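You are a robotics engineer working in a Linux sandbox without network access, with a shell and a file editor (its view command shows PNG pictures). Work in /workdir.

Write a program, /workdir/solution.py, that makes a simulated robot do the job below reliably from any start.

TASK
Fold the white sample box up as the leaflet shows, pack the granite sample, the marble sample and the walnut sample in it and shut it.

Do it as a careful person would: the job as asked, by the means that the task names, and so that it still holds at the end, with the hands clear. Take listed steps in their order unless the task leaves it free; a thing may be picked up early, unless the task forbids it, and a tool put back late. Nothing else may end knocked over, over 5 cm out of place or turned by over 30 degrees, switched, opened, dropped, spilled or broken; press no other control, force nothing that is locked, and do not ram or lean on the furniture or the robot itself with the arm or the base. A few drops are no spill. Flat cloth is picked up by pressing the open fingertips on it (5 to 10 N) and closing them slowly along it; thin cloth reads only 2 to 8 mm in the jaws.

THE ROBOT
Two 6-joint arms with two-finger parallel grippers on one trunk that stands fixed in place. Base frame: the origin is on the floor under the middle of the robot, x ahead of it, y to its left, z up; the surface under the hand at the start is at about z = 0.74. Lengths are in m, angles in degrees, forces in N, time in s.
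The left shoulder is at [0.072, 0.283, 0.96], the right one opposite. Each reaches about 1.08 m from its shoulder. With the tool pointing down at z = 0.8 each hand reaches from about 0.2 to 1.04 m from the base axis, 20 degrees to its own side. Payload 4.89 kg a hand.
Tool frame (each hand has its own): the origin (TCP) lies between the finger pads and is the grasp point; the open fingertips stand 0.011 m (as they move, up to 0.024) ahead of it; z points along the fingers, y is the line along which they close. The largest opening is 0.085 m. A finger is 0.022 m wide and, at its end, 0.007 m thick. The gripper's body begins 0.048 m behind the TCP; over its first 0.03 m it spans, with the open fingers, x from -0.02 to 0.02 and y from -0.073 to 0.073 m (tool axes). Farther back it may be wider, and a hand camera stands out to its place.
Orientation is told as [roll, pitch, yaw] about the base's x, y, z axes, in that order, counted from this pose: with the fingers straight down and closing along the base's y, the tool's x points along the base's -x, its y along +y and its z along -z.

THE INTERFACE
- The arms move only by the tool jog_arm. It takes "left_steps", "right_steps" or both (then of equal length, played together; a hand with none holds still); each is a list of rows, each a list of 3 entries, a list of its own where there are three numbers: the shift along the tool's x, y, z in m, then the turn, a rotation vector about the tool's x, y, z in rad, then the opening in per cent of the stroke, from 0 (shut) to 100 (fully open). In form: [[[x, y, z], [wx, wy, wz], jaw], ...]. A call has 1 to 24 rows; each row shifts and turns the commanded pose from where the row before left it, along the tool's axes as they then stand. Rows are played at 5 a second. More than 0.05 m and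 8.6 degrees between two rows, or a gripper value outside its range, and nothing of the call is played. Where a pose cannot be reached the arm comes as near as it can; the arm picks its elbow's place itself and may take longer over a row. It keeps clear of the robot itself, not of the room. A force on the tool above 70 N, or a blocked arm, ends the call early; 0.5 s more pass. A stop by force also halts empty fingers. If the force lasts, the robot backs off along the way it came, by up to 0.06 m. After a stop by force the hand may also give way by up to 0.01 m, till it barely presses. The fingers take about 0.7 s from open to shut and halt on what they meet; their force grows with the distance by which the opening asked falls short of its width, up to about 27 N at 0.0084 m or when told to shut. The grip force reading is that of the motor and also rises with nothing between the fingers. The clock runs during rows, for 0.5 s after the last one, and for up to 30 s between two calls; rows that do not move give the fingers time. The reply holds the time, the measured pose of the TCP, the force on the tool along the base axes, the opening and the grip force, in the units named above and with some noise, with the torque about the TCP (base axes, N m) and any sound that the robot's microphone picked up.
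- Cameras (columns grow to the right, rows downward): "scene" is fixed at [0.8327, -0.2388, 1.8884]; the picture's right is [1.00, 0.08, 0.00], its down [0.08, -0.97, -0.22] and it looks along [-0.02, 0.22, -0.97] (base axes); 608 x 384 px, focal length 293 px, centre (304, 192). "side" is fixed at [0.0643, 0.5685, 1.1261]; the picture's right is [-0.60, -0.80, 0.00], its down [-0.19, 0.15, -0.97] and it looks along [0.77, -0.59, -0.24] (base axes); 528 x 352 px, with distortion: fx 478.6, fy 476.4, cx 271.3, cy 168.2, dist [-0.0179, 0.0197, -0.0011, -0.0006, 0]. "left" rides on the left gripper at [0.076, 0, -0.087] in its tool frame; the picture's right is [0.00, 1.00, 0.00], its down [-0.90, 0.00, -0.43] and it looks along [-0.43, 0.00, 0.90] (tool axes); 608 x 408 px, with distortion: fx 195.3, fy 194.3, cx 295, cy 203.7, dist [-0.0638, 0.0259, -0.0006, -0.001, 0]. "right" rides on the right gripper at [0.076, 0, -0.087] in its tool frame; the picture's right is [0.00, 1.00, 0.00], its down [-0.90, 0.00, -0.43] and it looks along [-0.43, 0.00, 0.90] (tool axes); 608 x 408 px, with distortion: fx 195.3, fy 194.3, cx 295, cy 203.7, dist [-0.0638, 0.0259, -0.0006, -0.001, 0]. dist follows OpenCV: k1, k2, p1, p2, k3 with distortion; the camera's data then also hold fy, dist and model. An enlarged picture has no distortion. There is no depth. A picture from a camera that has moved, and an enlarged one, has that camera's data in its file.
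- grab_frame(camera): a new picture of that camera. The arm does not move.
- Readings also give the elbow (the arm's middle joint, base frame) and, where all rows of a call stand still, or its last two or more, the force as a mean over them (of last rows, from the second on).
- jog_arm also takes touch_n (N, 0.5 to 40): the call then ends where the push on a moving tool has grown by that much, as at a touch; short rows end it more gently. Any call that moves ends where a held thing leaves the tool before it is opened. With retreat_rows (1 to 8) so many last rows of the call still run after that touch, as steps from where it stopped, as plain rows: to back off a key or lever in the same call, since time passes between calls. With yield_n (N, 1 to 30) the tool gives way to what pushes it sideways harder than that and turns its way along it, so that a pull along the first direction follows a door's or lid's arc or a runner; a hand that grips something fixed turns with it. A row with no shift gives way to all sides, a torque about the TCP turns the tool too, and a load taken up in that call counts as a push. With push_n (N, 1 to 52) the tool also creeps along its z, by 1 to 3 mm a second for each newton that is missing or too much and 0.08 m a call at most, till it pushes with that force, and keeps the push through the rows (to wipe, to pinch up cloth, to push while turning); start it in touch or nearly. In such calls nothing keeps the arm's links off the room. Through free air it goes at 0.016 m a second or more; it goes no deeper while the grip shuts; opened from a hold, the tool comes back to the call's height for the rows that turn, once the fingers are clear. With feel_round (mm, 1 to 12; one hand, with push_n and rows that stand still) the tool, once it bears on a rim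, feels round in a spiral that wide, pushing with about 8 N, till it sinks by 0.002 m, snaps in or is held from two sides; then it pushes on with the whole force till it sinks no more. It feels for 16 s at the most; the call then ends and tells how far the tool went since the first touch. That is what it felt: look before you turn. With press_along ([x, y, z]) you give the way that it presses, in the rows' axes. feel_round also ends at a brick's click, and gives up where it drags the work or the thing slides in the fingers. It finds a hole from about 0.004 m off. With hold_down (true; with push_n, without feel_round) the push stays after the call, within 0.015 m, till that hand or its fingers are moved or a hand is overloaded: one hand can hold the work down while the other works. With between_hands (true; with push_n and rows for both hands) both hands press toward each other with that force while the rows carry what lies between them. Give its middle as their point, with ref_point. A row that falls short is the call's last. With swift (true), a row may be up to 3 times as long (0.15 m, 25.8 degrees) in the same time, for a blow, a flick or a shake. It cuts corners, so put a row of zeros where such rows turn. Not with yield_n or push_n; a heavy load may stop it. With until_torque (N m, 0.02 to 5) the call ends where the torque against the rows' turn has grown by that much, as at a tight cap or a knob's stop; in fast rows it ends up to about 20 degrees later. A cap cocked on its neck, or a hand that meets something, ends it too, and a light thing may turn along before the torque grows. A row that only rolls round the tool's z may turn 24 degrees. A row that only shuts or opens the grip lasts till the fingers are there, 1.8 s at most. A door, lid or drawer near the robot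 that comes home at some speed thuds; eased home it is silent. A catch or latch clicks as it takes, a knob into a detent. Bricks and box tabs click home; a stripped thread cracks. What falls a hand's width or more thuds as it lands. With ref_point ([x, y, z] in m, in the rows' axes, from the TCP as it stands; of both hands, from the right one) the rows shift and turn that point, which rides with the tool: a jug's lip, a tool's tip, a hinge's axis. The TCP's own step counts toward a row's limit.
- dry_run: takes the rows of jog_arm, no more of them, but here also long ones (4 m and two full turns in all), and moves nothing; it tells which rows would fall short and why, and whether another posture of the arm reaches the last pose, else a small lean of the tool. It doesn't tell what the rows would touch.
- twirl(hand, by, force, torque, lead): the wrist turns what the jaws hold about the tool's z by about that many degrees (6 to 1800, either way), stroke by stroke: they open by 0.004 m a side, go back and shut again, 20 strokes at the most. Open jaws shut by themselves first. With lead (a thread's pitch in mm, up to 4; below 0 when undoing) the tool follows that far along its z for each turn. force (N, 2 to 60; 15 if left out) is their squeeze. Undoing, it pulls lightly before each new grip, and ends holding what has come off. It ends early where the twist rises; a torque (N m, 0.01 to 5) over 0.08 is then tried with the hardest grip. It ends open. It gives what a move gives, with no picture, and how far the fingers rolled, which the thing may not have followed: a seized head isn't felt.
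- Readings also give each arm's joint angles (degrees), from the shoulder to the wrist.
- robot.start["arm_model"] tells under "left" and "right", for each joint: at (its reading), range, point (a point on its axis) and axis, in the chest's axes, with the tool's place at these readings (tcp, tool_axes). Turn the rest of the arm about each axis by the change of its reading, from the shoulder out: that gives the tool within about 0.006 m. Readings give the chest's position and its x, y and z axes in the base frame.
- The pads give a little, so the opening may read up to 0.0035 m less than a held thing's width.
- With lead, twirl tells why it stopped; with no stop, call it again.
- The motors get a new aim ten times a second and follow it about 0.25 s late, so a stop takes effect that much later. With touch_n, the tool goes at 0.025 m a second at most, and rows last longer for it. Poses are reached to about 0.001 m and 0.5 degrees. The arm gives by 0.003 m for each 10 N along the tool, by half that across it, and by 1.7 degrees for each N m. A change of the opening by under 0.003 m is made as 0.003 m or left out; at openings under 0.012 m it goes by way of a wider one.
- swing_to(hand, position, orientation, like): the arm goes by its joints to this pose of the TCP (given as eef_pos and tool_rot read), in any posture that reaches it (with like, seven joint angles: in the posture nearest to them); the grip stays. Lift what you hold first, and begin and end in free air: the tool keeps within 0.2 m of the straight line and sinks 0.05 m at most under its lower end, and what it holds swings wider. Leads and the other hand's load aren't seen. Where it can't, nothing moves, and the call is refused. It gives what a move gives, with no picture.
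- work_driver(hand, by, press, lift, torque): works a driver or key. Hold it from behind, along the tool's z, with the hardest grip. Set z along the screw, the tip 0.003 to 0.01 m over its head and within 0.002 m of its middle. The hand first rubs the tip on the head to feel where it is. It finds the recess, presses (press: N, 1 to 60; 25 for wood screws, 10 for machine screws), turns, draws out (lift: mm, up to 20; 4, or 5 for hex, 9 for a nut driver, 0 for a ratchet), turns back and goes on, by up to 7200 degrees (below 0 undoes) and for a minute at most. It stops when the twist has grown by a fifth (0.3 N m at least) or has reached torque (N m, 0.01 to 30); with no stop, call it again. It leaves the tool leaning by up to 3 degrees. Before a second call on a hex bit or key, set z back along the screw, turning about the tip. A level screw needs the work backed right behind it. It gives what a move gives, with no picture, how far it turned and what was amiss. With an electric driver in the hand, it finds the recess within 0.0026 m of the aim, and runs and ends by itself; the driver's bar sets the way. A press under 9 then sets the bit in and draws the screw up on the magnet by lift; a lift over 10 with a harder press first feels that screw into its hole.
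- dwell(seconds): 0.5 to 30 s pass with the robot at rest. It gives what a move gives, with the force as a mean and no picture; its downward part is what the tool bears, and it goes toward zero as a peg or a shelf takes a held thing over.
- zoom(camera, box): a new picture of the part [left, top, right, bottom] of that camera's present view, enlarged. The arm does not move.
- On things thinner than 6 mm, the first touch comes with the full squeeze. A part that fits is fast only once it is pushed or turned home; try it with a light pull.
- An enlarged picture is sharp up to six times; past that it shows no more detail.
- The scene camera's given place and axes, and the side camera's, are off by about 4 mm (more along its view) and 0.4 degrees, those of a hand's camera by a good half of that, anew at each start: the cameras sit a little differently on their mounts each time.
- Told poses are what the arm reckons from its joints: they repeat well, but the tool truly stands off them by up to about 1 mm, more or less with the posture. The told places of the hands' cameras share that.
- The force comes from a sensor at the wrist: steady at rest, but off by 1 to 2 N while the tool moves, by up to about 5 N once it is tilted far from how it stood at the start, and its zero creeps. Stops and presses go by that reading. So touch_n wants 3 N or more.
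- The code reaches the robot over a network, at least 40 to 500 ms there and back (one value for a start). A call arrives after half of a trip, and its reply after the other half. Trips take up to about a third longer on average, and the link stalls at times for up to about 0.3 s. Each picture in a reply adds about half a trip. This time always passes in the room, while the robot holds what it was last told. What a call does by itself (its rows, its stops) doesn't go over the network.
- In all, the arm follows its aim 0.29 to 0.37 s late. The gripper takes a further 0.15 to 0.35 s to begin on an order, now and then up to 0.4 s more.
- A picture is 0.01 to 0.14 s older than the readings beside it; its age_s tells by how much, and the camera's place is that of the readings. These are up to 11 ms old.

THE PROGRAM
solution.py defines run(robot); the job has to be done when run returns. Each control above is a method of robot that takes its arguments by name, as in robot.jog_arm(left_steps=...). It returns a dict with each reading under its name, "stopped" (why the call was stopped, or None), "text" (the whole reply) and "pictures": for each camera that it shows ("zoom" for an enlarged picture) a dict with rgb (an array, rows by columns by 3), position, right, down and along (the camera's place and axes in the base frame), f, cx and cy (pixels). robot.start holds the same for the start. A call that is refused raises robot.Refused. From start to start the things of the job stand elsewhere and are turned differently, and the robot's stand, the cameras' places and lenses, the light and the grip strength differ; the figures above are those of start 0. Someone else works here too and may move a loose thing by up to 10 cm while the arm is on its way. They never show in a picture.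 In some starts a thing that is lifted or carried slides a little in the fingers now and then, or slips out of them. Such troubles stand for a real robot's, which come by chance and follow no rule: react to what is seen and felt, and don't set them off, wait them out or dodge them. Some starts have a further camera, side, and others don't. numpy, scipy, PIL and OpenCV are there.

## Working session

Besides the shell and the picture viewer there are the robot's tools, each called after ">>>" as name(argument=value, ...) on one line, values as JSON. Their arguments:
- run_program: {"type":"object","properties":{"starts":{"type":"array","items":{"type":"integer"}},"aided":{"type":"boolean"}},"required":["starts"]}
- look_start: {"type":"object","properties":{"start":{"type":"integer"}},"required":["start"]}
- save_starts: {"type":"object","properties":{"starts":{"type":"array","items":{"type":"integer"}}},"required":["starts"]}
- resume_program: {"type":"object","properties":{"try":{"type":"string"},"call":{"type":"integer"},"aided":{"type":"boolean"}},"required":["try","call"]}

Start 0 reads:
time: 0.0
left_eef_pos: [0.507, 0.3254, 1.0055]
left_tool_rot: [0.0, 0.0, -0.2]
left_contact_force: [0.0, 0.0, 0.0]
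left_ft_torque: [0.0, 0.0, 0.0]
left_gripper_width: 0.0853
left_grip_force: 0.1
left_joint angles: [-5.1, -4.2, 0.0, 114.5, 110.3, 90.0, -5.3]
left_elbow: [0.0299, 0.41, 1.3839]
right_eef_pos: [0.6238, -0.2106, 1.0554]
right_tool_rot: [0.0, 0.2, 0.0]
right_contact_force: [0.0, 0.0, 0.0]
right_ft_torque: [0.0, 0.0, 0.0]
right_gripper_width: 0.0853
right_grip_force: 0.0
right_joint angles: [7.5, 13.9, 0.0, 87.1, 100.9, 89.9, 7.5]
right_elbow: [0.1601, -0.4, 1.373]
chest position: [0.0001, -0.0001, 0.96]
chest axes: [[1.0, -0.0004, 0.0], [0.0004, 1.0, 0.0], [0.0, 0.0, 1.0]]
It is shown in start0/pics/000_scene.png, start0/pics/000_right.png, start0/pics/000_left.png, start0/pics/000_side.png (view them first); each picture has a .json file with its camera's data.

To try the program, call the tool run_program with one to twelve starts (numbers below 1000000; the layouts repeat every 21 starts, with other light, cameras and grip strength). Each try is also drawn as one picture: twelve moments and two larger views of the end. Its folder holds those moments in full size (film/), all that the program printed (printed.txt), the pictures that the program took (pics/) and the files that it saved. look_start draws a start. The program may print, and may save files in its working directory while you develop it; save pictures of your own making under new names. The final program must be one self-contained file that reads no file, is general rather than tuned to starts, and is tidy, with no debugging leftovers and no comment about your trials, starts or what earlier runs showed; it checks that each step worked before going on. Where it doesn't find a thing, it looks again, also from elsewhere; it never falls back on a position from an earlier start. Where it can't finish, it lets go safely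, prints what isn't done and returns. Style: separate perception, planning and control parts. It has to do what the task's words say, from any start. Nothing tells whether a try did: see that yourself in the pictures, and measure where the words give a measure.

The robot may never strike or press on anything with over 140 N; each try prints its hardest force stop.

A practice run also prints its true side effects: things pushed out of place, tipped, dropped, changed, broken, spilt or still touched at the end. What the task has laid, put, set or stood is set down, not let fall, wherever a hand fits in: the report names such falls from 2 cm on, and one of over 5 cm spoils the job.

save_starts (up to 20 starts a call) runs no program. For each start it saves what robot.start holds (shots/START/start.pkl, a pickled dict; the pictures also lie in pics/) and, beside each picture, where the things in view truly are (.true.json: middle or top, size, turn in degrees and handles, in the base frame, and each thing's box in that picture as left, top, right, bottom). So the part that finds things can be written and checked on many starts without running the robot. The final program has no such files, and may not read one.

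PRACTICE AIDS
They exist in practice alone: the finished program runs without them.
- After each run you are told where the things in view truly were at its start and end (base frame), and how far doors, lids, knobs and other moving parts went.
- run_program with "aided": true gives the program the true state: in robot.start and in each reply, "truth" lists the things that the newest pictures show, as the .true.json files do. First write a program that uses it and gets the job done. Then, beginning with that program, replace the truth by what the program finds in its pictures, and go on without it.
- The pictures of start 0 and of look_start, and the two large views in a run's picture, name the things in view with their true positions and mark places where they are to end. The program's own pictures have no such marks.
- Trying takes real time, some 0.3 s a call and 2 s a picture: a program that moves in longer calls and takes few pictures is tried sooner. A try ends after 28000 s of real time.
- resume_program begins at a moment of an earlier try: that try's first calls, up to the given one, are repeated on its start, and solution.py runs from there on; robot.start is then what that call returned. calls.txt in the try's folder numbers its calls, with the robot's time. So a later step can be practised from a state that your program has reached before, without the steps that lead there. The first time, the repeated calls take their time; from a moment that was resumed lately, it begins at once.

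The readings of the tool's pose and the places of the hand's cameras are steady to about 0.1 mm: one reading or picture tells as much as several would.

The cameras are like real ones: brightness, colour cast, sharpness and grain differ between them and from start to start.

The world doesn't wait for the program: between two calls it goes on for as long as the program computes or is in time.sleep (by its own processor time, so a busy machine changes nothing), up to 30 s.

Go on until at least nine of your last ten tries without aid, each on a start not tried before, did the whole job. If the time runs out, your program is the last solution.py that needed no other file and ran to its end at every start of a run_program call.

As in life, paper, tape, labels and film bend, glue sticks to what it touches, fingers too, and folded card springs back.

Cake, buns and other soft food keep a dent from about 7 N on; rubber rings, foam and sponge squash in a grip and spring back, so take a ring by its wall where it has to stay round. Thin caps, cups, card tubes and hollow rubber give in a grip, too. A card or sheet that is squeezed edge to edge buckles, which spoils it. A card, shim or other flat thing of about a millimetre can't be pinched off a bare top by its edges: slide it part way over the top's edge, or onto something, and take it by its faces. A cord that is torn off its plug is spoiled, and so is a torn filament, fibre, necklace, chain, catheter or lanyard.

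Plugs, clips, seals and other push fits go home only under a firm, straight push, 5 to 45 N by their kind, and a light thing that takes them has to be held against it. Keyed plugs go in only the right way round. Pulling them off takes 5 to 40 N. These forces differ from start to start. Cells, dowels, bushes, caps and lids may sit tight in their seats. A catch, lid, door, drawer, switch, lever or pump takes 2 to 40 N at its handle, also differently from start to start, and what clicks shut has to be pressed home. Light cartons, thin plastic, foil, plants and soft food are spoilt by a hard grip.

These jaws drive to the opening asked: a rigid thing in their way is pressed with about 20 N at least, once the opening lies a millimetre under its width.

```bash
cd /workdir; ls -laR . | head -60; nproc; free -g; python3 -c "import numpy, scipy, cv2, PIL; print(numpy.__version__, scipy.__version__, cv2.__version__, PIL.__version__)"; python3 --version
```

```text
.:
total 16
drwxr-xr-x  4 agent agent 4096 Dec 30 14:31 .
drwxr-xr-x 22 root  root  4096 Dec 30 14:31 ..
drwxr-xr-x  2 agent agent 4096 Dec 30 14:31 pics
drwxr-xr-x  3 agent agent 4096 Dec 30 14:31 start0

./pics:
total 8
drwxr-xr-x 2 agent agent 4096 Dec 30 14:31 .
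drwxr-xr-x 4 agent agent 4096 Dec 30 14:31 ..

./start0:
total 12
drwxr-xr-x 3 agent agent 4096 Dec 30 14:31 .
drwxr-xr-x 4 agent agent 4096 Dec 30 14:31 ..
drwxr-xr-x 2 agent agent 4096 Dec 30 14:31 pics

./start0/pics:
total 1208
drwxr-xr-x 2 agent agent   4096 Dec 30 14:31 .
drwxr-xr-x 3 agent agent   4096 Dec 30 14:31 ..
-rw-r--r-- 1 agent agent    276 Jan  1  1970 000_left.json
-rw-r--r-- 1 agent agent 293169 Jan  1  1970 000_left.png
-rw-r--r-- 1 agent agent    274 Jan  1  1970 000_right.json
-rw-r--r-- 1 agent agent 314394 Jan  1  1970 000_right.png
-rw-r--r-- 1 agent agent    198 Jan  1  1970 000_scene.json
-rw-r--r-- 1 agent agent 329620 Jan  1  1970 000_scene.png
-rw-r--r-- 1 agent agent    279 Jan  1  1970 000_side.json
-rw-r--r-- 1 agent agent 268251 Jan  1  1970 000_side.png
2
               total        used        free      shared  buff/cache   available
Mem:               3           0           3           0           0           3
Swap:              0           0           0
2.3.5 1.16.1 4.12.0 12.3.0
Python 3.13.15
```

View /workdir/start0/pics/000_scene.png

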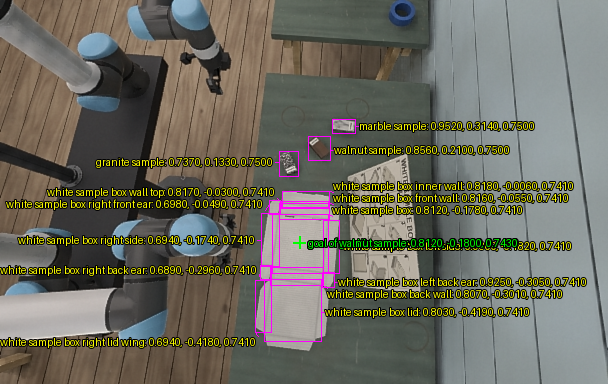

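View /workdir/start0/pics/000_right.png

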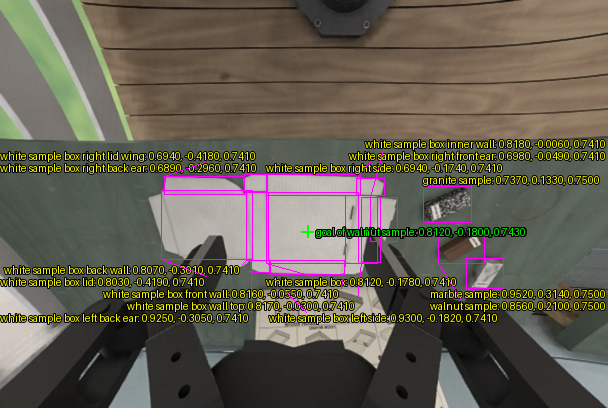

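View /workdir/start0/pics/000_left.png

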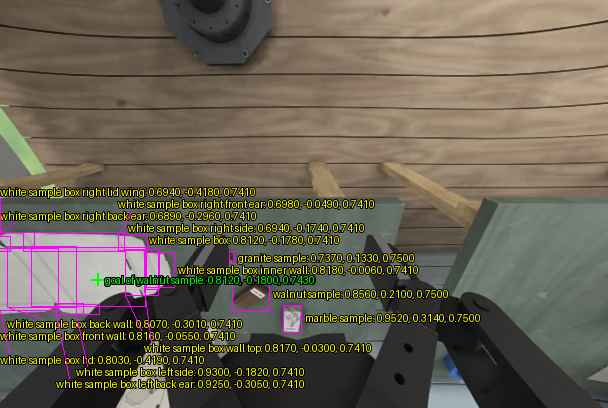

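View /workdir/start0/pics/000_side.png

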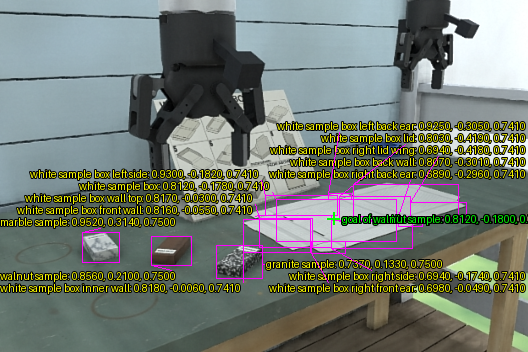

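>>> save_starts(starts=[0,1,2,3,4,5,6,7,8,9,10,11,12,13,14,15,16,17,18,19])

```text
shots/0: start.pkl, pics/000_scene.true.json, pics/000_right.true.json, pics/000_left.true.json, pics/000_side.true.json
shots/1: start.pkl, pics/000_scene.true.json, pics/000_right.true.json, pics/000_left.true.json, pics/000_side.true.json
shots/2: start.pkl, pics/000_scene.true.json, pics/000_right.true.json, pics/000_left.true.json, pics/000_side.true.json
shots/3: start.pkl, pics/000_scene.true.json, pics/000_right.true.json, pics/000_left.true.json, pics/000_side.true.json
shots/4: start.pkl, pics/000_scene.true.json, pics/000_right.true.json, pics/000_left.true.json, pics/000_side.true.json
shots/5: start.pkl, pics/000_scene.true.json, pics/000_right.true.json, pics/000_left.true.json, pics/000_side.true.json
shots/6: start.pkl, pics/000_scene.true.json, pics/000_right.true.json, pics/000_left.true.json, pics/000_side.true.json
shots/7: start.pkl, pics/000_scene.true.json, pics/000_right.true.json, pics/000_left.true.json, pics/000_side.true.json
shots/8: start.pkl, pics/000_scene.true.json, pics/000_right.true.json, pics/000_left.true.json, pics/000_side.true.json
shots/9: start.pkl, pics/000_scene.true.json, pics/000_right.true.json, pics/000_left.true.json, pics/000_side.true.json
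shots/10: start.pkl, pics/000_scene.true.json, pics/000_right.true.json, pics/000_left.true.json, pics/000_side.true.json
shots/11: start.pkl, pics/000_scene.true.json, pics/000_right.true.json, pics/000_left.true.json, pics/000_side.true.json
shots/12: start.pkl, pics/000_scene.true.json, pics/000_right.true.json, pics/000_left.true.json, pics/000_side.true.json
shots/13: start.pkl, pics/000_scene.true.json, pics/000_right.true.json, pics/000_left.true.json, pics/000_side.true.json
shots/14: start.pkl, pics/000_scene.true.json, pics/000_right.true.json, pics/000_left.true.json, pics/000_side.true.json
shots/15: start.pkl, pics/000_scene.true.json, pics/000_right.true.json, pics/000_left.true.json, pics/000_side.true.json
shots/16: start.pkl, pics/000_scene.true.json, pics/000_right.true.json, pics/000_left.true.json, pics/000_side.true.json
shots/17: start.pkl, pics/000_scene.true.json, pics/000_right.true.json, pics/000_left.true.json, pics/000_side.true.json
shots/18: start.pkl, pics/000_scene.true.json, pics/000_right.true.json, pics/000_left.true.json, pics/000_side.true.json
shots/19: start.pkl, pics/000_scene.true.json, pics/000_right.true.json, pics/000_left.true.json, pics/000_side.true.json
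```

```bash
cd /workdir; cat start0/pics/*.json; ls shots shots/0 shots/0/pics; cat shots/0/pics/*scene.true.json
```

```text
{"position": [0.4312, 0.3248, 1.0921], "right": [0.0029, 1.0, -0.0001], "down": [0.9024, -0.0026, 0.4308], "along": [0.4308, -0.0014, -0.9024], "f": 195.3, "cx": 295.0, "cy": 203.7, "fy": 194.3, "dist": [-0.0638, 0.0259, -0.0006, -0.001, 0], "model": "radial", "age_s": 0.113}{"position": [0.5477, -0.2105, 1.1415], "right": [0.0004, 1.0, 0.001], "down": [0.9033, -0.0008, 0.4289], "along": [0.4289, 0.0006, -0.9033], "f": 195.3, "cx": 295.0, "cy": 203.7, "fy": 194.3, "dist": [-0.0638, 0.0259, -0.0006, -0.001, 0], "model": "radial", "age_s": 0.102}{"position": [0.8327, -0.2388, 1.8884], "right": [0.9967, 0.0817, 0.0], "down": [0.0797, -0.9717, -0.2226], "along": [-0.0182, 0.2218, -0.9749], "f": 292.9, "cx": 304.0, "cy": 192.0, "age_s": 0.102}{"position": [0.0643, 0.5685, 1.1261], "right": [-0.6034, -0.7974, 0.0], "down": [-0.1936, 0.1465, -0.9701], "along": [0.7736, -0.5854, -0.2428], "f": 478.6, "cx": 271.3, "cy": 168.2, "fy": 476.4, "dist": [-0.0179, 0.0197, -0.0011, -0.0006, 0], "model": "radial", "age_s": 0.123}shots:
0
1
10
11
12
13
14
15
16
17
18
19
2
3
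4
5
6
7
8
9

shots/0:
pics
start.pkl

shots/0/pics:
000_left.json
000_left.png
000_left.true.json
000_right.json
000_right.png
000_right.true.json
000_scene.json
000_scene.png
000_scene.true.json
000_side.json
000_side.png
000_side.true.json
{"time_s": 0.0, "things": [{"name": "white sample box", "centre": [0.812, -0.178, 0.741], "size": [0.193, 0.203, 0.003], "yaw": 178.0, "tilt": 0, "foot_top_z": [0.74, 0.743], "box": [272, 214, 328, 273]}, {"name": "granite sample", "centre": [0.737, 0.133, 0.75], "size": [0.045, 0.09, 0.02], "yaw": 28.0, "tilt": 0, "foot_top_z": [0.74, 0.76], "box": [279, 151, 298, 176]}, {"name": "white sample box inside", "top": [0.812, -0.18, 0.743], "size": [0.166, 0.166], "yaw": 178.0}, {"name": "marble sample", "centre": [0.952, 0.314, 0.75], "size": [0.045, 0.09, 0.02], "yaw": 87.0, "tilt": 0, "foot_top_z": [0.74, 0.76], "box": [332, 119, 355, 133]}, {"name": "walnut sample", "centre": [0.856, 0.21, 0.75], "size": [0.045, 0.09, 0.02], "yaw": -136.0, "tilt": 0, "foot_top_z": [0.74, 0.76], "box": [308, 136, 330, 160]}, {"name": "white sample box right side", "centre": [0.694, -0.174, 0.741], "moves": "turns", "axis": [0.04, 1.0, 0.0], "pivot": [0.715, -0.175, 0.741], "now": 0.0, "shut_open": [90.0, 0.0], "box": [261, 213, 279, 266]}, {"name": "white sample box right back ear", "centre": [0.689, -0.296, 0.741], "handles": [[0.693, -0.315, 0.741]], "moves": "turns", "axis": [-1.0, 0.04, 0.0], "pivot": [0.689, -0.272, 0.741], "now": 0.0, "shut_open": [90.0, 0.0], "box": [260, 265, 271, 279]}, {"name": "white sample box right front ear", "centre": [0.698, -0.049, 0.741], "handles": [[0.703, -0.028, 0.741]], "moves": "turns", "axis": [1.0, -0.04, 0.0], "pivot": [0.697, -0.076, 0.741], "now": 0.0, "shut_open": [90.0, 0.0], "box": [269, 200, 280, 214]},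 {"name": "white sample box back wall", "centre": [0.807, -0.301, 0.741], "moves": "turns", "axis": [-1.0, 0.04, 0.0], "pivot": [0.808, -0.28, 0.741], "now": -0.0, "shut_open": [90.0, 0.0], "box": [270, 267, 323, 285]}, {"name": "white sample box right lid wing", "centre": [0.694, -0.418, 0.741], "handles": [[0.684, -0.427, 0.741]], "moves": "turns", "axis": [0.04, 1.0, 0.0], "pivot": [0.711, -0.416, 0.741], "now": 0.0, "shut_open": [90.0, 0.0], "box": [255, 280, 271, 332]}, {"name": "white sample box front wall", "centre": [0.816, -0.055, 0.741], "moves": "turns", "axis": [1.0, -0.04, 0.0], "pivot": [0.815, -0.077, 0.741], "now": -0.0, "shut_open": [90.0, 0.0], "box": [279, 203, 329, 219]}, {"name": "white sample box wall top", "centre": [0.817, -0.03, 0.741], "moves": "turns", "axis": [1.0, -0.04, 0.0], "pivot": [0.817, -0.034, 0.741], "now": 0.0, "shut_open": [90.0, 0.0], "box": [281, 201, 328, 208]}, {"name": "white sample box lid", "centre": [0.803, -0.419, 0.741], "moves": "turns", "axis": [-1.0, 0.04, 0.0], "pivot": [0.806, -0.323, 0.741], "now": 0.0, "shut_open": [90.0, 0.0], "box": [264, 279, 321, 341]}, {"name": "white sample box inner wall", "centre": [0.818, -0.006, 0.741], "handles": [[0.818, 0.008, 0.741]], "moves": "turns", "axis": [1.0, -0.04, 0.0], "pivot": [0.817, -0.027, 0.741], "now": 0.0, "shut_open": [90.0, 0.0], "box": [282, 191, 329, 207]}, {"name": "white sample box left side", "centre": [0.93, -0.182, 0.741], "moves": "turns", "axis": [-0.04, -1.0, 0.0], "pivot": [0.908, -0.182, 0.741], "now": 0.0, "shut_open": [90.0, 0.0], "box": [323, 220, 339, 273]}, {"name": "white sample box left back ear", "centre": [0.925, -0.305, 0.741], "handles": [[0.916, -0.323, 0.741]], "moves": "turns", "axis": [-1.0, 0.04, 0.0], "pivot": [0.927, -0.28, 0.741], "now":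 0.0, "shut_open": [90.0, 0.0], "box": [322, 272, 334, 287]}]}
```

```bash
cd /workdir; python3 - <<'E'
import json,glob,pickle
d=pickle.load(open('shots/0/start.pkl','rb'))
for k,v in d.items():
    if k=='pictures':
        for c,p in v.items(): print(c,{a:(b if a!='rgb' else b.shape) for a,b in p.items()})
    else: print(k,v)
for s in range(20):
    th={}
    for f in glob.glob(f'shots/{s}/pics/*.true.json'):
        for t in json.load(open(f))['things']: th[t['name']]=t
    print(s, len(glob.glob(f'shots/{s}/pics/*.png')))
    for n,t in th.items():
        if 'moves' not in t: print('    ',n,t.get('centre',t.get('top')),t['size'],t['yaw'])
E
```

```text
stopped None
text time: 0.0
left_eef_pos: [0.507, 0.3254, 1.0055]
left_tool_rot: [0.0, 0.0, -0.2]
left_contact_force: [0.0, 0.0, 0.0]
left_ft_torque: [0.0, 0.0, 0.0]
left_gripper_width: 0.0853
left_grip_force: 0.1
left_joint angles: [-5.1, -4.2, 0.0, 114.5, 110.3, 90.0, -5.3]
left_elbow: [0.0299, 0.41, 1.3839]
right_eef_pos: [0.6238, -0.2106, 1.0554]
right_tool_rot: [0.0, 0.2, 0.0]
right_contact_force: [0.0, 0.0, 0.0]
right_ft_torque: [0.0, 0.0, 0.0]
right_gripper_width: 0.0853
right_grip_force: 0.0
right_joint angles: [7.5, 13.9, 0.0, 87.1, 100.9, 89.9, 7.5]
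right_elbow: [0.1601, -0.4, 1.373]
chest position: [0.0001, -0.0001, 0.96]
chest axes: [[1.0, -0.0004, 0.0], [0.0004, 1.0, 0.0], [0.0, 0.0, 1.0]]
time 0.0
left_eef_pos [0.507, 0.3254, 1.0055]
left_tool_rot [0.0, 0.0, -0.2]
left_contact_force [0.0, 0.0, 0.0]
left_ft_torque [0.0, 0.0, 0.0]
left_gripper_width 0.0853
left_grip_force 0.1
left_joint angles [-5.1, -4.2, 0.0, 114.5, 110.3, 90.0, -5.3]
left_elbow [0.0299, 0.41, 1.3839]
right_eef_pos [0.6238, -0.2106, 1.0554]
right_tool_rot [0.0, 0.2, 0.0]
right_contact_force [0.0, 0.0, 0.0]
right_ft_torque [0.0, 0.0, 0.0]
right_gripper_width 0.0853
right_grip_force 0.0
right_joint angles [7.5, 13.9, 0.0, 87.1, 100.9, 89.9, 7.5]
right_elbow [0.1601, -0.4, 1.373]
chest position [0.0001, -0.0001, 0.96]
chest axes [[1.0, -0.0004, 0.0], [0.0004, 1.0, 0.0], [0.0, 0.0, 1.0]]
scene {'position': array([ 0.8327, -0.2388,  1.8884]), 'right': array([0.9967, 0.0817, 0.    ]), 'down': array([ 0.0797, -0.9717, -0.2226]), 'along': array([-0.0182,  0.2218, -0.9749]), 'f': 292.9, 'cx': 304.0, 'cy': 192.0, 'age_s': 0.102, 'rgb': (384, 608, 3)}
right {'position': array([ 0.5477, -0.2105,  1.1415]), 'right': array([4.e-04, 1.e+00, 1.e-03]), 'down': array([ 9.033e-01, -8.000e-04,  4.289e-01]), 'along': array([ 4.289e-01,  6.000e-04, -9.033e-01]), 'f': 195.3, 'cx': 295.0, 'cy': 203.7, 'fy': 194.3, 'dist': array([-0.0638,  0.0259, -0.0006, -0.001 ,  0.    ]), 'model': 'radial', 'age_s': 0.102, 'rgb': (408, 608, 3)}
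left {'position': array([0.4312, 0.3248, 1.0921]), 'right': array([ 2.9e-03,  1.0e+00, -1.0e-04]), 'down': array([ 0.9024, -0.0026,  0.4308]), 'along': array([ 0.4308, -0.0014, -0.9024]), 'f': 195.3, 'cx': 295.0, 'cy': 203.7, 'fy': 194.3, 'dist': array([-0.0638,  0.0259, -0.0006, -0.001 ,  0.    ]), 'model': 'radial', 'age_s': 0.113, 'rgb': (408, 608, 3)}
side {'position': array([0.0643, 0.5685, 1.1261]), 'right': array([-0.6034, -0.7974,  0.    ]), 'down': array([-0.1936,  0.1465, -0.9701]), 'along': array([ 0.7736, -0.5854, -0.2428]), 'f': 478.6, 'cx': 271.3, 'cy': 168.2, 'fy': 476.4, 'dist': array([-0.0179,  0.0197, -0.0011, -0.0006,  0.    ]), 'model': 'radial', 'age_s': 0.123, 'rgb': (352, 528, 3)}
arm_model {'left': {'at': [-5.14, -4.16, 0.0, 114.5, 110.31, 90.01, -5.29], 'range': [[-170.0, 170.0], [-95.0, 112.0], [0.0, 0.0], [2.0, 164.0], [-66.0, 273.0], [-170.0, 170.0], [-175.0, 175.0]], 'point': [[0.06, 0.42, 0.0], [0.0724, 0.2826, 0.0], [0.0724, 0.2826, 0.0], [0.03, 0.4103, 0.4239], [0.396, 0.4432, 0.2876], [0.4074, 0.3167, 0.2876], [0.507, 0.3257, 0.1876]], 'axis': [[0.0, 0.0, -1.0], [-0.0896, 0.996, 0.0], [0.0, 0.0, 0.0], [-0.0896, 0.996, 0.0], [0.0896, -0.996, 0.0], [0.996, 0.0896, -0.0006], [0.0006, -0.0001, 1.0]], 'slides': [False, False, False, False, False, False, False], 'tcp': [0.5069, 0.3257, 0.0455], 'tool_axes': [[-1.0, 0.0026, 0.0006], [0.0026, 1.0, 0.0001], [-0.0006, 0.0001, -1.0]]}, 'right': {'at': [7.5, 13.92, 0.0, 87.09, 100.86, 89.94, 7.51], 'range': [[-170.0, 170.0], [-95.0, 112.0], [0.0, 0.0], [2.0, 164.0], [-66.0, 273.0], [-170.0, 170.0], [-175.0, 175.0]], 'point': [[0.06, -0.42, 0.0], [0.042, -0.2832, 0.0], [0.042, -0.2832, 0.0], [0.1604, -0.3997, 0.4125], [0.5419, -0.3495, 0.3377], [0.5253, -0.2236, 0.3377], [0.6242, -0.2104, 0.2374]], 'axis':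 [[0.0, 0.0, 1.0], [-0.1306, 0.9914, 0.0], [0.0, 0.0, 0.0], [-0.1306, 0.9914, 0.0], [0.1306, -0.9914, 0.0], [-0.9914, -0.1306, 0.0025], [-0.0027, 0.0008, -1.0]], 'slides': [False, False, False, False, False, False, False], 'tcp': [0.6238, -0.2103, 0.0954], 'tool_axes': [[-1.0, 0.0002, 0.0027], [0.0002, 1.0, 0.0008], [-0.0027, 0.0008, -1.0]]}}
0 4
     white sample box [0.812, -0.178, 0.741] [0.193, 0.203, 0.003] 178.0
     granite sample [0.737, 0.133, 0.75] [0.045, 0.09, 0.02] 28.0
     white sample box inside [0.812, -0.18, 0.743] [0.166, 0.166] 178.0
     marble sample [0.952, 0.314, 0.75] [0.045, 0.09, 0.02] 87.0
     walnut sample [0.856, 0.21, 0.75] [0.045, 0.09, 0.02] -136.0
1 4
     white sample box [0.808, -0.186, 0.741] [0.193, 0.203, 0.003] -175.0
     granite sample [0.755, 0.101, 0.75] [0.045, 0.09, 0.02] -174.0
     white sample box inside [0.809, -0.188, 0.743] [0.166, 0.166] -175.0
     marble sample [0.84, 0.2, 0.75] [0.045, 0.09, 0.02] 94.0
     walnut sample [0.992, 0.034, 0.75] [0.045, 0.09, 0.02] -104.0
2 4
     white sample box [0.814, -0.198, 0.741] [0.193, 0.203, 0.003] -171.0
     granite sample [0.692, 0.131, 0.75] [0.045, 0.09, 0.02] 146.0
     white sample box inside [0.815, -0.2, 0.743] [0.166, 0.166] -171.0
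     marble sample [0.974, 0.199, 0.75] [0.045, 0.09, 0.02] -53.0
     walnut sample [0.985, 0.042, 0.75] [0.045, 0.09, 0.02] 130.0
3 4
     white sample box [0.792, -0.175, 0.741] [0.193, 0.203, 0.003] -172.0
     granite sample [0.697, 0.199, 0.75] [0.045, 0.09, 0.02] 95.0
     white sample box inside [0.792, -0.177, 0.743] [0.166, 0.166] -172.0
     marble sample [0.714, 0.104, 0.75] [0.045, 0.09, 0.02] 2.0
     walnut sample [0.938, 0.098, 0.75] [0.045, 0.09, 0.02] 127.0
4 4
     white sample box [0.807, -0.224, 0.741] [0.193, 0.203, 0.003] 150.0
     granite sample [0.818, 0.231, 0.75] [0.045, 0.09, 0.02] -43.0
     white sample box inside [0.806, -0.225, 0.743] [0.166, 0.166] 150.0
     marble sample [0.791, 0.068, 0.75] [0.045, 0.09, 0.02] -15.0
     walnut sample [0.919, 0.037, 0.75] [0.045, 0.09, 0.02] -166.0
5 4
     white sample box [0.813, -0.177, 0.741] [0.193, 0.203, 0.003] -179.0
     granite sample [0.743, 0.199, 0.75] [0.045, 0.09, 0.02] -125.0
     white sample box inside [0.813, -0.179, 0.743] [0.166, 0.166] -179.0
     marble sample [0.848, 0.154, 0.75] [0.045, 0.09, 0.02] -177.0
     walnut sample [1.019, 0.129, 0.75] [0.045, 0.09, 0.02] -128.0
6 4
     white sample box [0.785, -0.009, 0.741] [0.193, 0.203, 0.003] 156.0
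     granite sample [0.672, 0.248, 0.75] [0.045, 0.09, 0.02] -157.0
     white sample box inside [0.784, -0.01, 0.743] [0.166, 0.166] 156.0
     marble sample [0.786, 0.291, 0.75] [0.045, 0.09, 0.02] -79.0
     walnut sample [0.988, 0.239, 0.75] [0.045, 0.09, 0.02] 126.0
7 4
     white sample box [0.767, -0.224, 0.741] [0.193, 0.203, 0.003] 147.0
     granite sample [0.731, 0.086, 0.75] [0.045, 0.09, 0.02] -41.0
     white sample box inside [0.766, -0.226, 0.743] [0.166, 0.166] 147.0
     marble sample [1.0, 0.019, 0.75] [0.045, 0.09, 0.02] 55.0
     walnut sample [0.878, 0.024, 0.75] [0.045, 0.09, 0.02] 115.0
8 4
     white sample box [0.805, -0.282, 0.741] [0.193, 0.203, 0.003] -154.0
     granite sample [0.863, 0.018, 0.75] [0.045, 0.09, 0.02] 38.0
     white sample box inside [0.806, -0.283, 0.743] [0.166, 0.166] -154.0
     marble sample [0.873, 0.203, 0.75] [0.045, 0.09, 0.02] 70.0
     walnut sample [0.997, 0.064, 0.75] [0.045, 0.09, 0.02] 170.0
9 4
     white sample box [0.778, -0.201, 0.741] [0.193, 0.203, 0.003] 178.0
     granite sample [0.66, 0.168, 0.75] [0.045, 0.09, 0.02] -73.0
     white sample box inside [0.778, -0.202, 0.743] [0.166, 0.166] 178.0
     marble sample [0.778, 0.126, 0.75] [0.045, 0.09, 0.02] 118.0
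     walnut sample [0.931, 0.078, 0.75] [0.045, 0.09, 0.02] 153.0
10 4
     white sample box [0.832, -0.105, 0.741] [0.193, 0.203, 0.003] -179.0
     granite sample [0.682, 0.089, 0.75] [0.045, 0.09, 0.02] -164.0
     white sample box inside [0.832, -0.107, 0.743] [0.166, 0.166] -179.0
     marble sample [0.802, 0.189, 0.75] [0.045, 0.09, 0.02] -17.0
     walnut sample [0.917, 0.185, 0.75] [0.045, 0.09, 0.02] 68.0
11 4
     white sample box [0.751, -0.164, 0.741] [0.193, 0.203, 0.003] -159.0
     granite sample [0.806, 0.097, 0.75] [0.045, 0.09, 0.02] 115.0
     white sample box inside [0.751, -0.165, 0.743] [0.166, 0.166] -159.0
     marble sample [0.949, 0.191, 0.75] [0.045, 0.09, 0.02] 12.0
     walnut sample [0.972, 0.099, 0.75] [0.045, 0.09, 0.02] -96.0
12 4
     white sample box [0.742, -0.22, 0.741] [0.193, 0.203, 0.003] -173.0
     granite sample [0.722, 0.05, 0.75] [0.045, 0.09, 0.02] 149.0
     white sample box inside [0.742, -0.222, 0.743] [0.166, 0.166] -173.0
     marble sample [0.953, -0.018, 0.75] [0.045, 0.09, 0.02] 87.0
     walnut sample [0.839, 0.107, 0.75] [0.045, 0.09, 0.02] -145.0
13 4
     white sample box [0.813, -0.255, 0.741] [0.193, 0.203, 0.003] 158.0
     granite sample [0.915, 0.069, 0.75] [0.045, 0.09, 0.02] 6.0
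     white sample box inside [0.812, -0.257, 0.743] [0.166, 0.166] 158.0
     marble sample [1.035, -0.047, 0.75] [0.045, 0.09, 0.02] -176.0
     walnut sample [0.821, 0.056, 0.75] [0.045, 0.09, 0.02] -169.0
14 4
     white sample box [0.77, -0.273, 0.741] [0.193, 0.203, 0.003] 167.0
     granite sample [0.773, 0.212, 0.75] [0.045, 0.09, 0.02] -178.0
     white sample box inside [0.77, -0.274, 0.743] [0.166, 0.166] 167.0
     marble sample [0.7, 0.0, 0.75] [0.045, 0.09, 0.02] -166.0
     walnut sample [0.883, 0.036, 0.75] [0.045, 0.09, 0.02] 176.0
15 4
     white sample box [0.798, -0.149, 0.741] [0.193, 0.203, 0.003] 175.0
     granite sample [0.683, 0.18, 0.75] [0.045, 0.09, 0.02] -10.0
     white sample box inside [0.797, -0.151, 0.743] [0.166, 0.166] 175.0
     marble sample [0.877, 0.125, 0.75] [0.045, 0.09, 0.02] 165.0
     walnut sample [1.014, 0.125, 0.75] [0.045, 0.09, 0.02] 122.0
16 4
     white sample box [0.768, -0.225, 0.741] [0.193, 0.203, 0.003] -156.0
     granite sample [0.684, 0.203, 0.75] [0.045, 0.09, 0.02] -127.0
     white sample box inside [0.769, -0.227, 0.743] [0.166, 0.166] -156.0
     marble sample [0.932, 0.206, 0.75] [0.045, 0.09, 0.02] 106.0
     walnut sample [0.829, 0.132, 0.75] [0.045, 0.09, 0.02] -174.0
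17 4
     white sample box [0.758, -0.235, 0.741] [0.193, 0.203, 0.003] 169.0
     granite sample [0.807, 0.148, 0.75] [0.045, 0.09, 0.02] -30.0
     white sample box inside [0.758, -0.237, 0.743] [0.166, 0.166] 169.0
     marble sample [0.766, 0.041, 0.75] [0.045, 0.09, 0.02] -72.0
     walnut sample [0.902, 0.141, 0.75] [0.045, 0.09, 0.02] -22.0
18 4
     white sample box [0.76, -0.226, 0.741] [0.193, 0.203, 0.003] -155.0
     granite sample [0.664, 0.147, 0.75] [0.045, 0.09, 0.02] -164.0
     white sample box inside [0.761, -0.227, 0.743] [0.166, 0.166] -155.0
     marble sample [0.775, 0.114, 0.75] [0.045, 0.09, 0.02] 117.0
     walnut sample [0.893, 0.174, 0.75] [0.045, 0.09, 0.02] -138.0
19 4
     white sample box [0.796, -0.124, 0.741] [0.193, 0.203, 0.003] -171.0
     granite sample [0.732, 0.122, 0.75] [0.045, 0.09, 0.02] 160.0
     white sample box inside [0.797, -0.125, 0.743] [0.166, 0.166] -171.0
     marble sample [0.925, 0.119, 0.75] [0.045, 0.09, 0.02] 158.0
     walnut sample [1.047, 0.215, 0.75] [0.045, 0.09, 0.02] -117.0
```

```bash
cd /workdir; python3 - <<'E'
from PIL import Image
W=Image.new('RGB',(608*3,384*4))
for s in range(12):
    W.paste(Image.open(f'shots/{s}/pics/000_scene.png'),(608*(s%3),384*(s//3)))
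W.save('pics/m1.png')
W=Image.new('RGB',(608*3,384*3))
for s in range(12,20):
    W.paste(Image.open(f'shots/{s}/pics/000_scene.png'),(608*(s%3),384*((s-12)//3)))
W.save('pics/m2.png')
E
```

```text
(no output)
```

View /workdir/pics/m1.png

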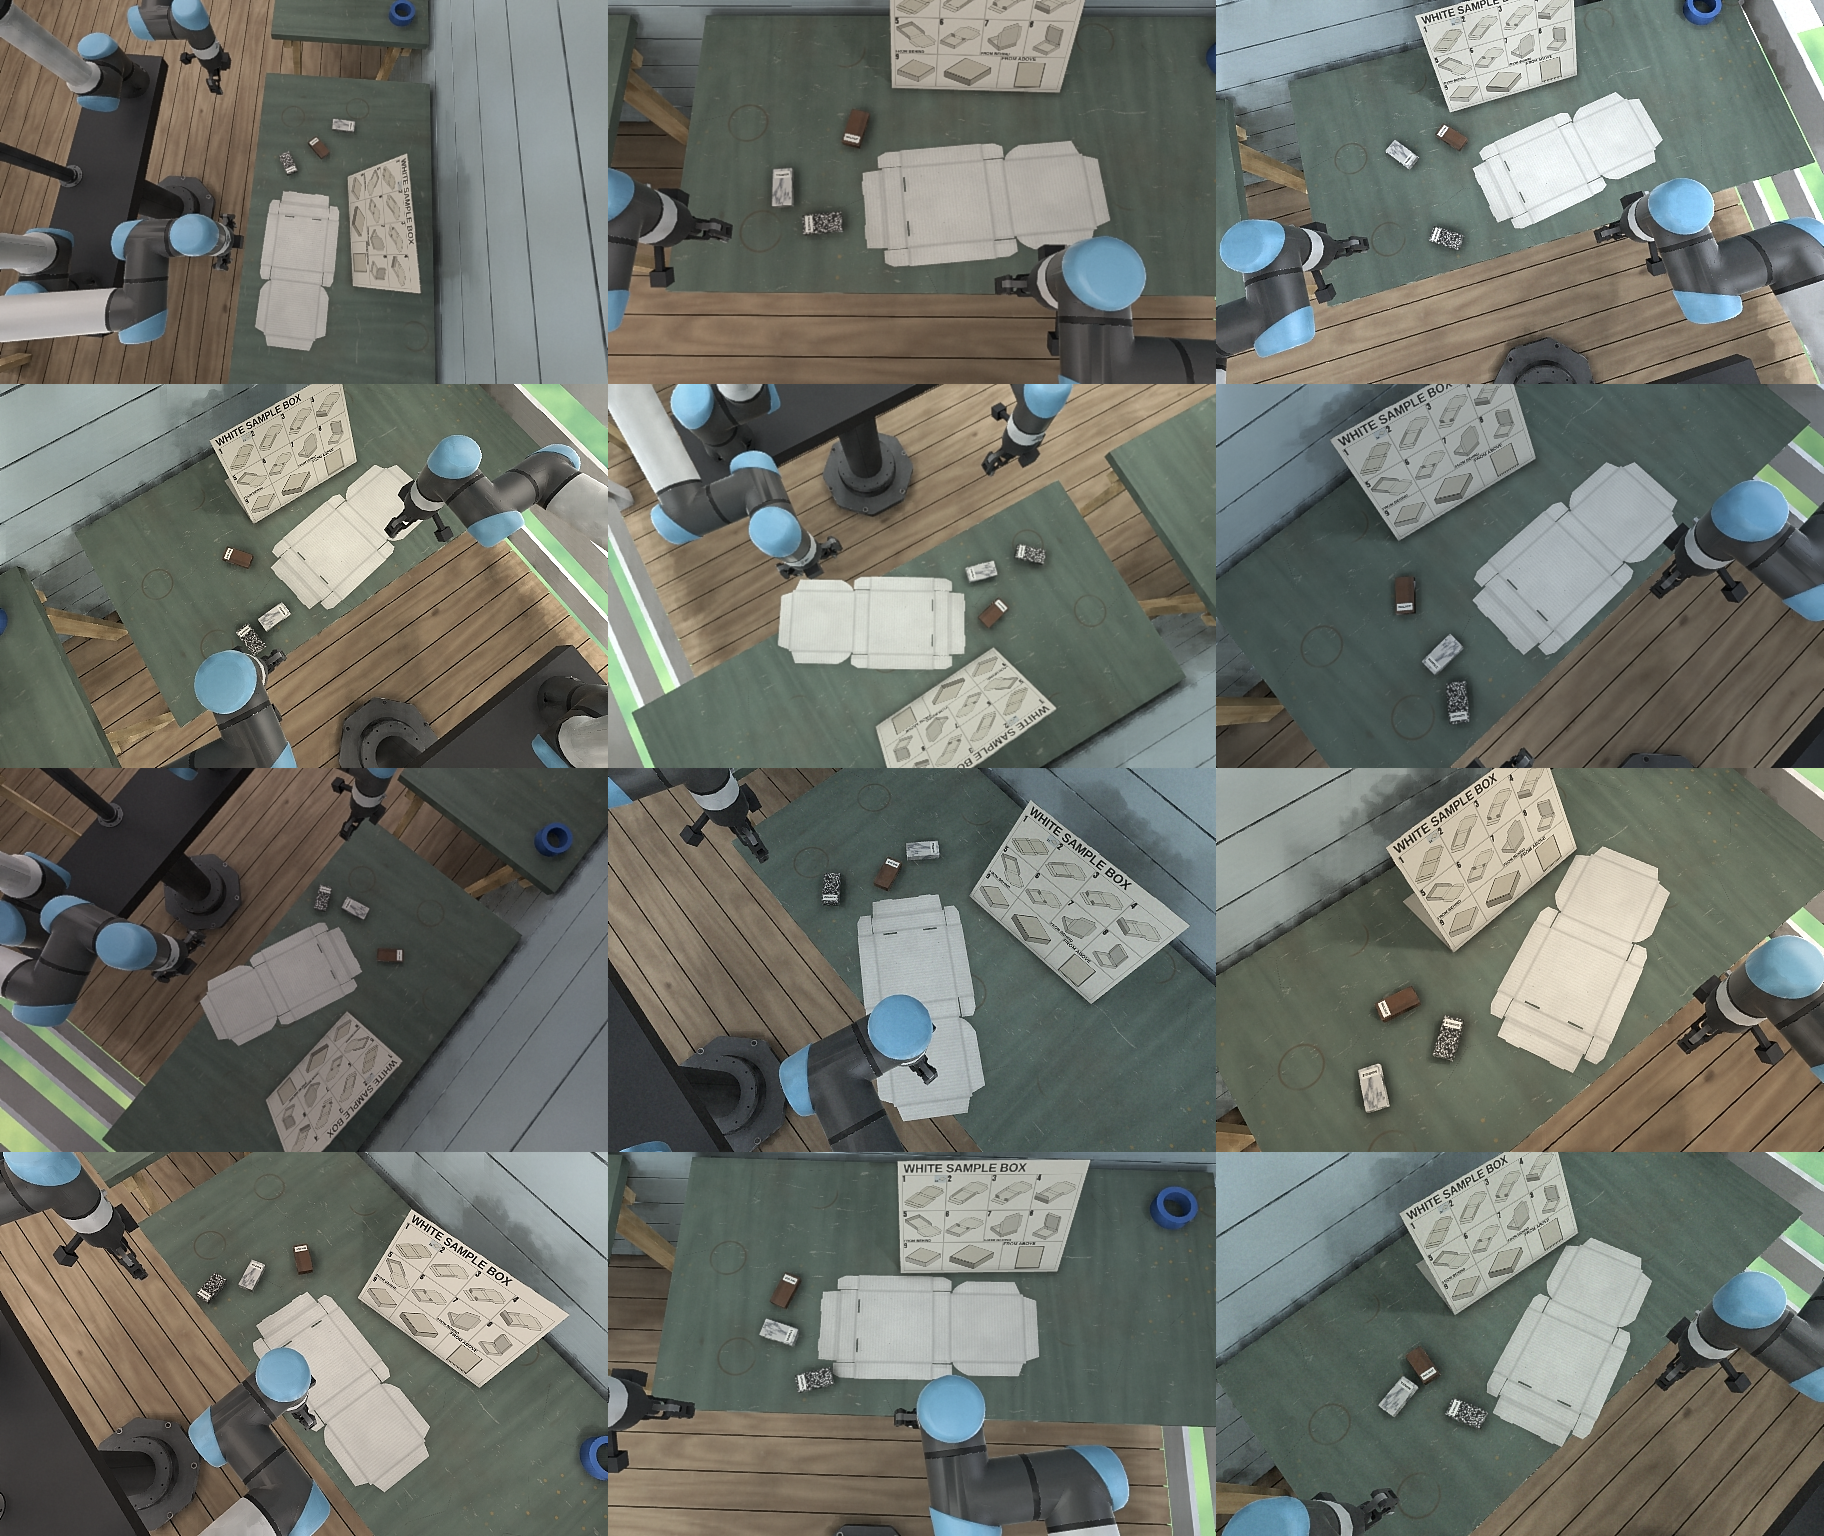

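View /workdir/pics/m2.png

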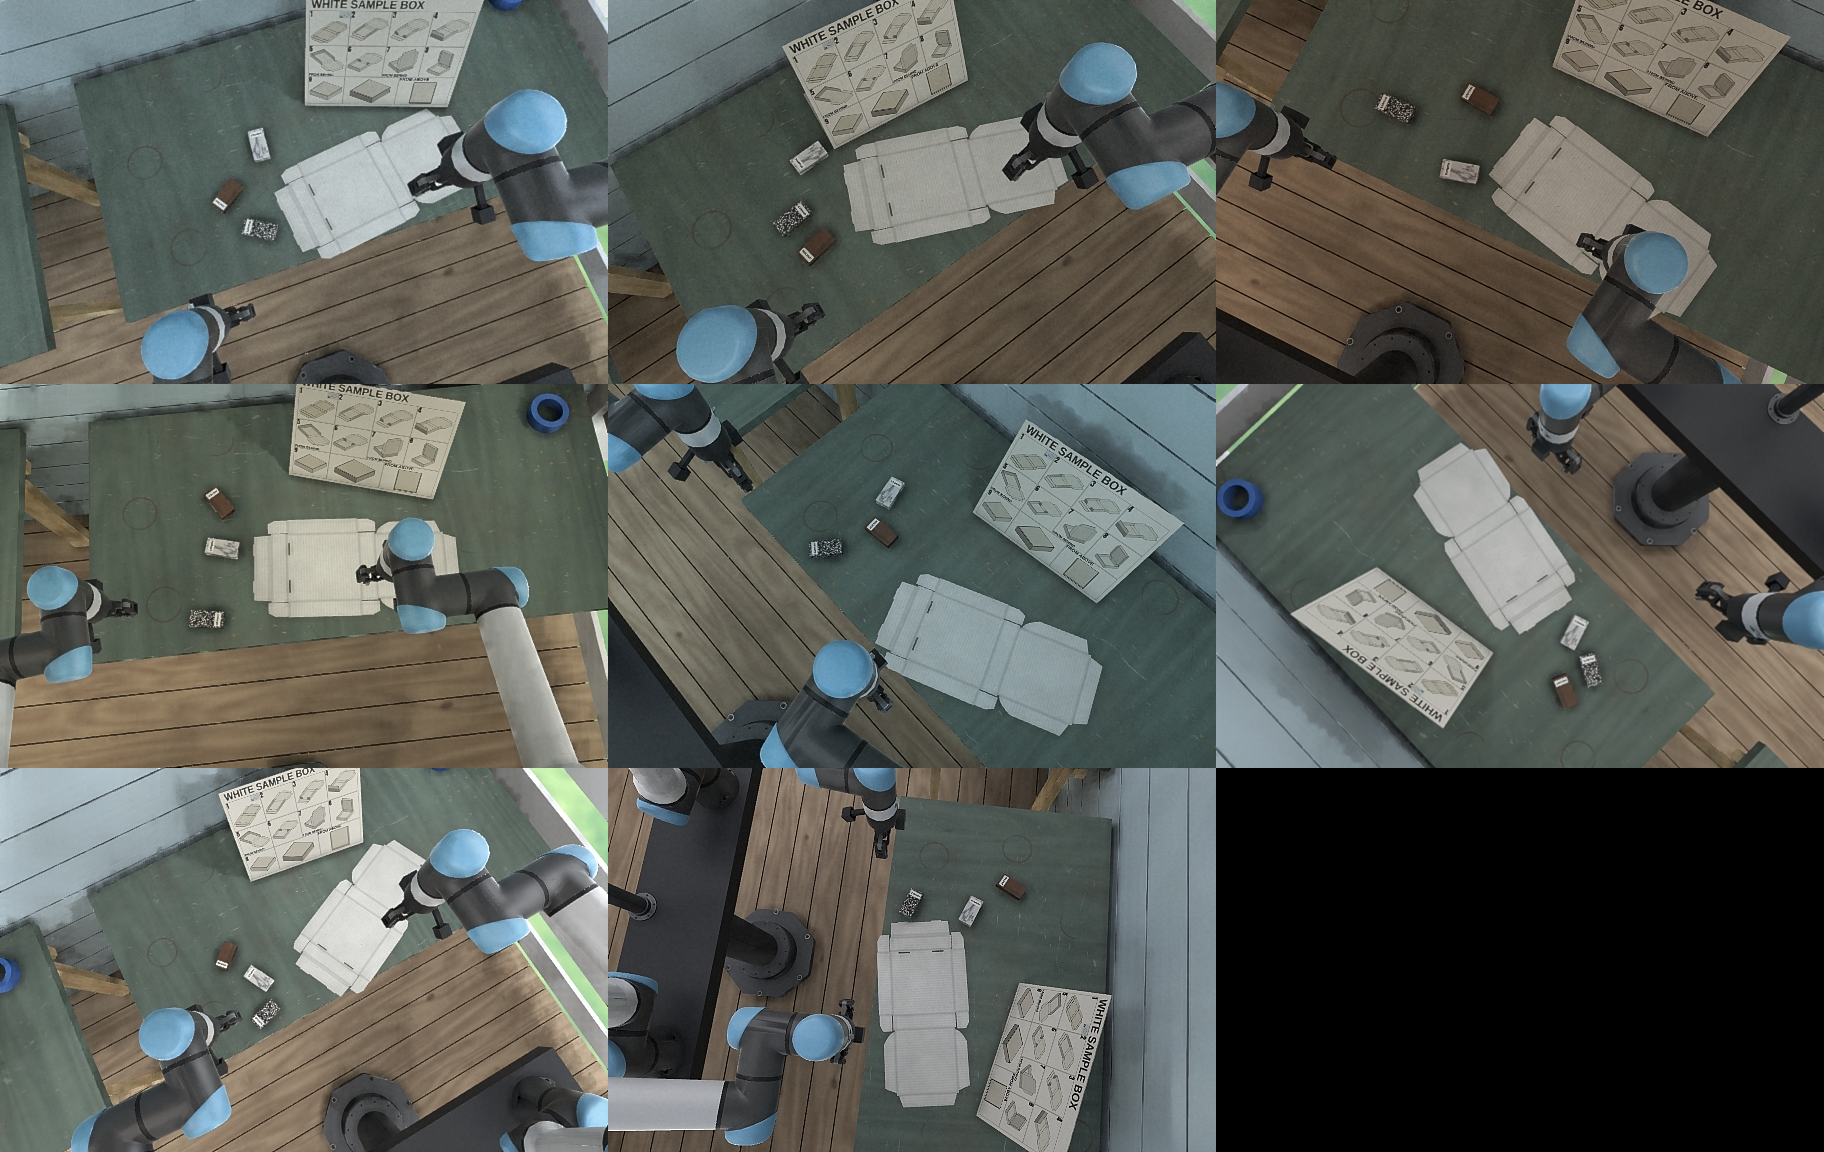

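```bash
cd /workdir; cat > lib0.py <<'E'
import numpy as np, json
from scipy.spatial.transform import Rotation as Rot
from PIL import Image
R0=np.diag([-1.,1.,-1.])
def toR(rpy): return Rot.from_euler('xyz',rpy,degrees=True).as_matrix()@R0
def toRPY(R): return Rot.from_matrix(R@R0.T).as_euler('xyz',degrees=True)
def savepic(p,name):
    Image.fromarray(np.asarray(p['rgb']).astype(np.uint8)).save(name+'.png')
    json.dump({k:(np.asarray(v).tolist()) for k,v in p.items() if k!='rgb'},open(name+'.json','w'))
E
cat lib0.py > solution.py; cat >> solution.py <<'E'
def run(robot):
    s=robot.start
    print(json.dumps(s.get('truth')))
    r=robot.swing_to(hand='right',position=[0.85,-0.25,1.0],orientation=[0,-30,0])
    print(r['text'])
    r=robot.grab_frame(camera='right')
    print(r['text'])
    for b in [[150,50,450,250]]:
        r=robot.zoom(camera='right',box=b)
        print(r['text'], r['pictures']['zoom']['rgb'].shape)
    r=robot.swing_to(hand='right',position=[0.5,-0.45,1.0],orientation=[0,0,0])
    for b in [[280,0,480,120],[285,0,390,60],[380,0,485,60],[285,45,390,105],[380,45,485,105],[200,110,440,280],[200,110,330,195],[200,185,330,270],[320,110,450,195],[320,185,450,270]]:
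        r=robot.zoom(camera='scene',box=b)
    r=robot.jog_arm(right_steps=[[[0,0,0.01],[0,0,0],0]]*3)
    print(r['text'], r['pictures'].keys())
    r=robot.dry_run(right_steps=[[[0,0,0.01],[0,0,0],0],[[-1,0,0.01],[0,0,0],0]])
    print(r)
E
```

```text
(no output)
```

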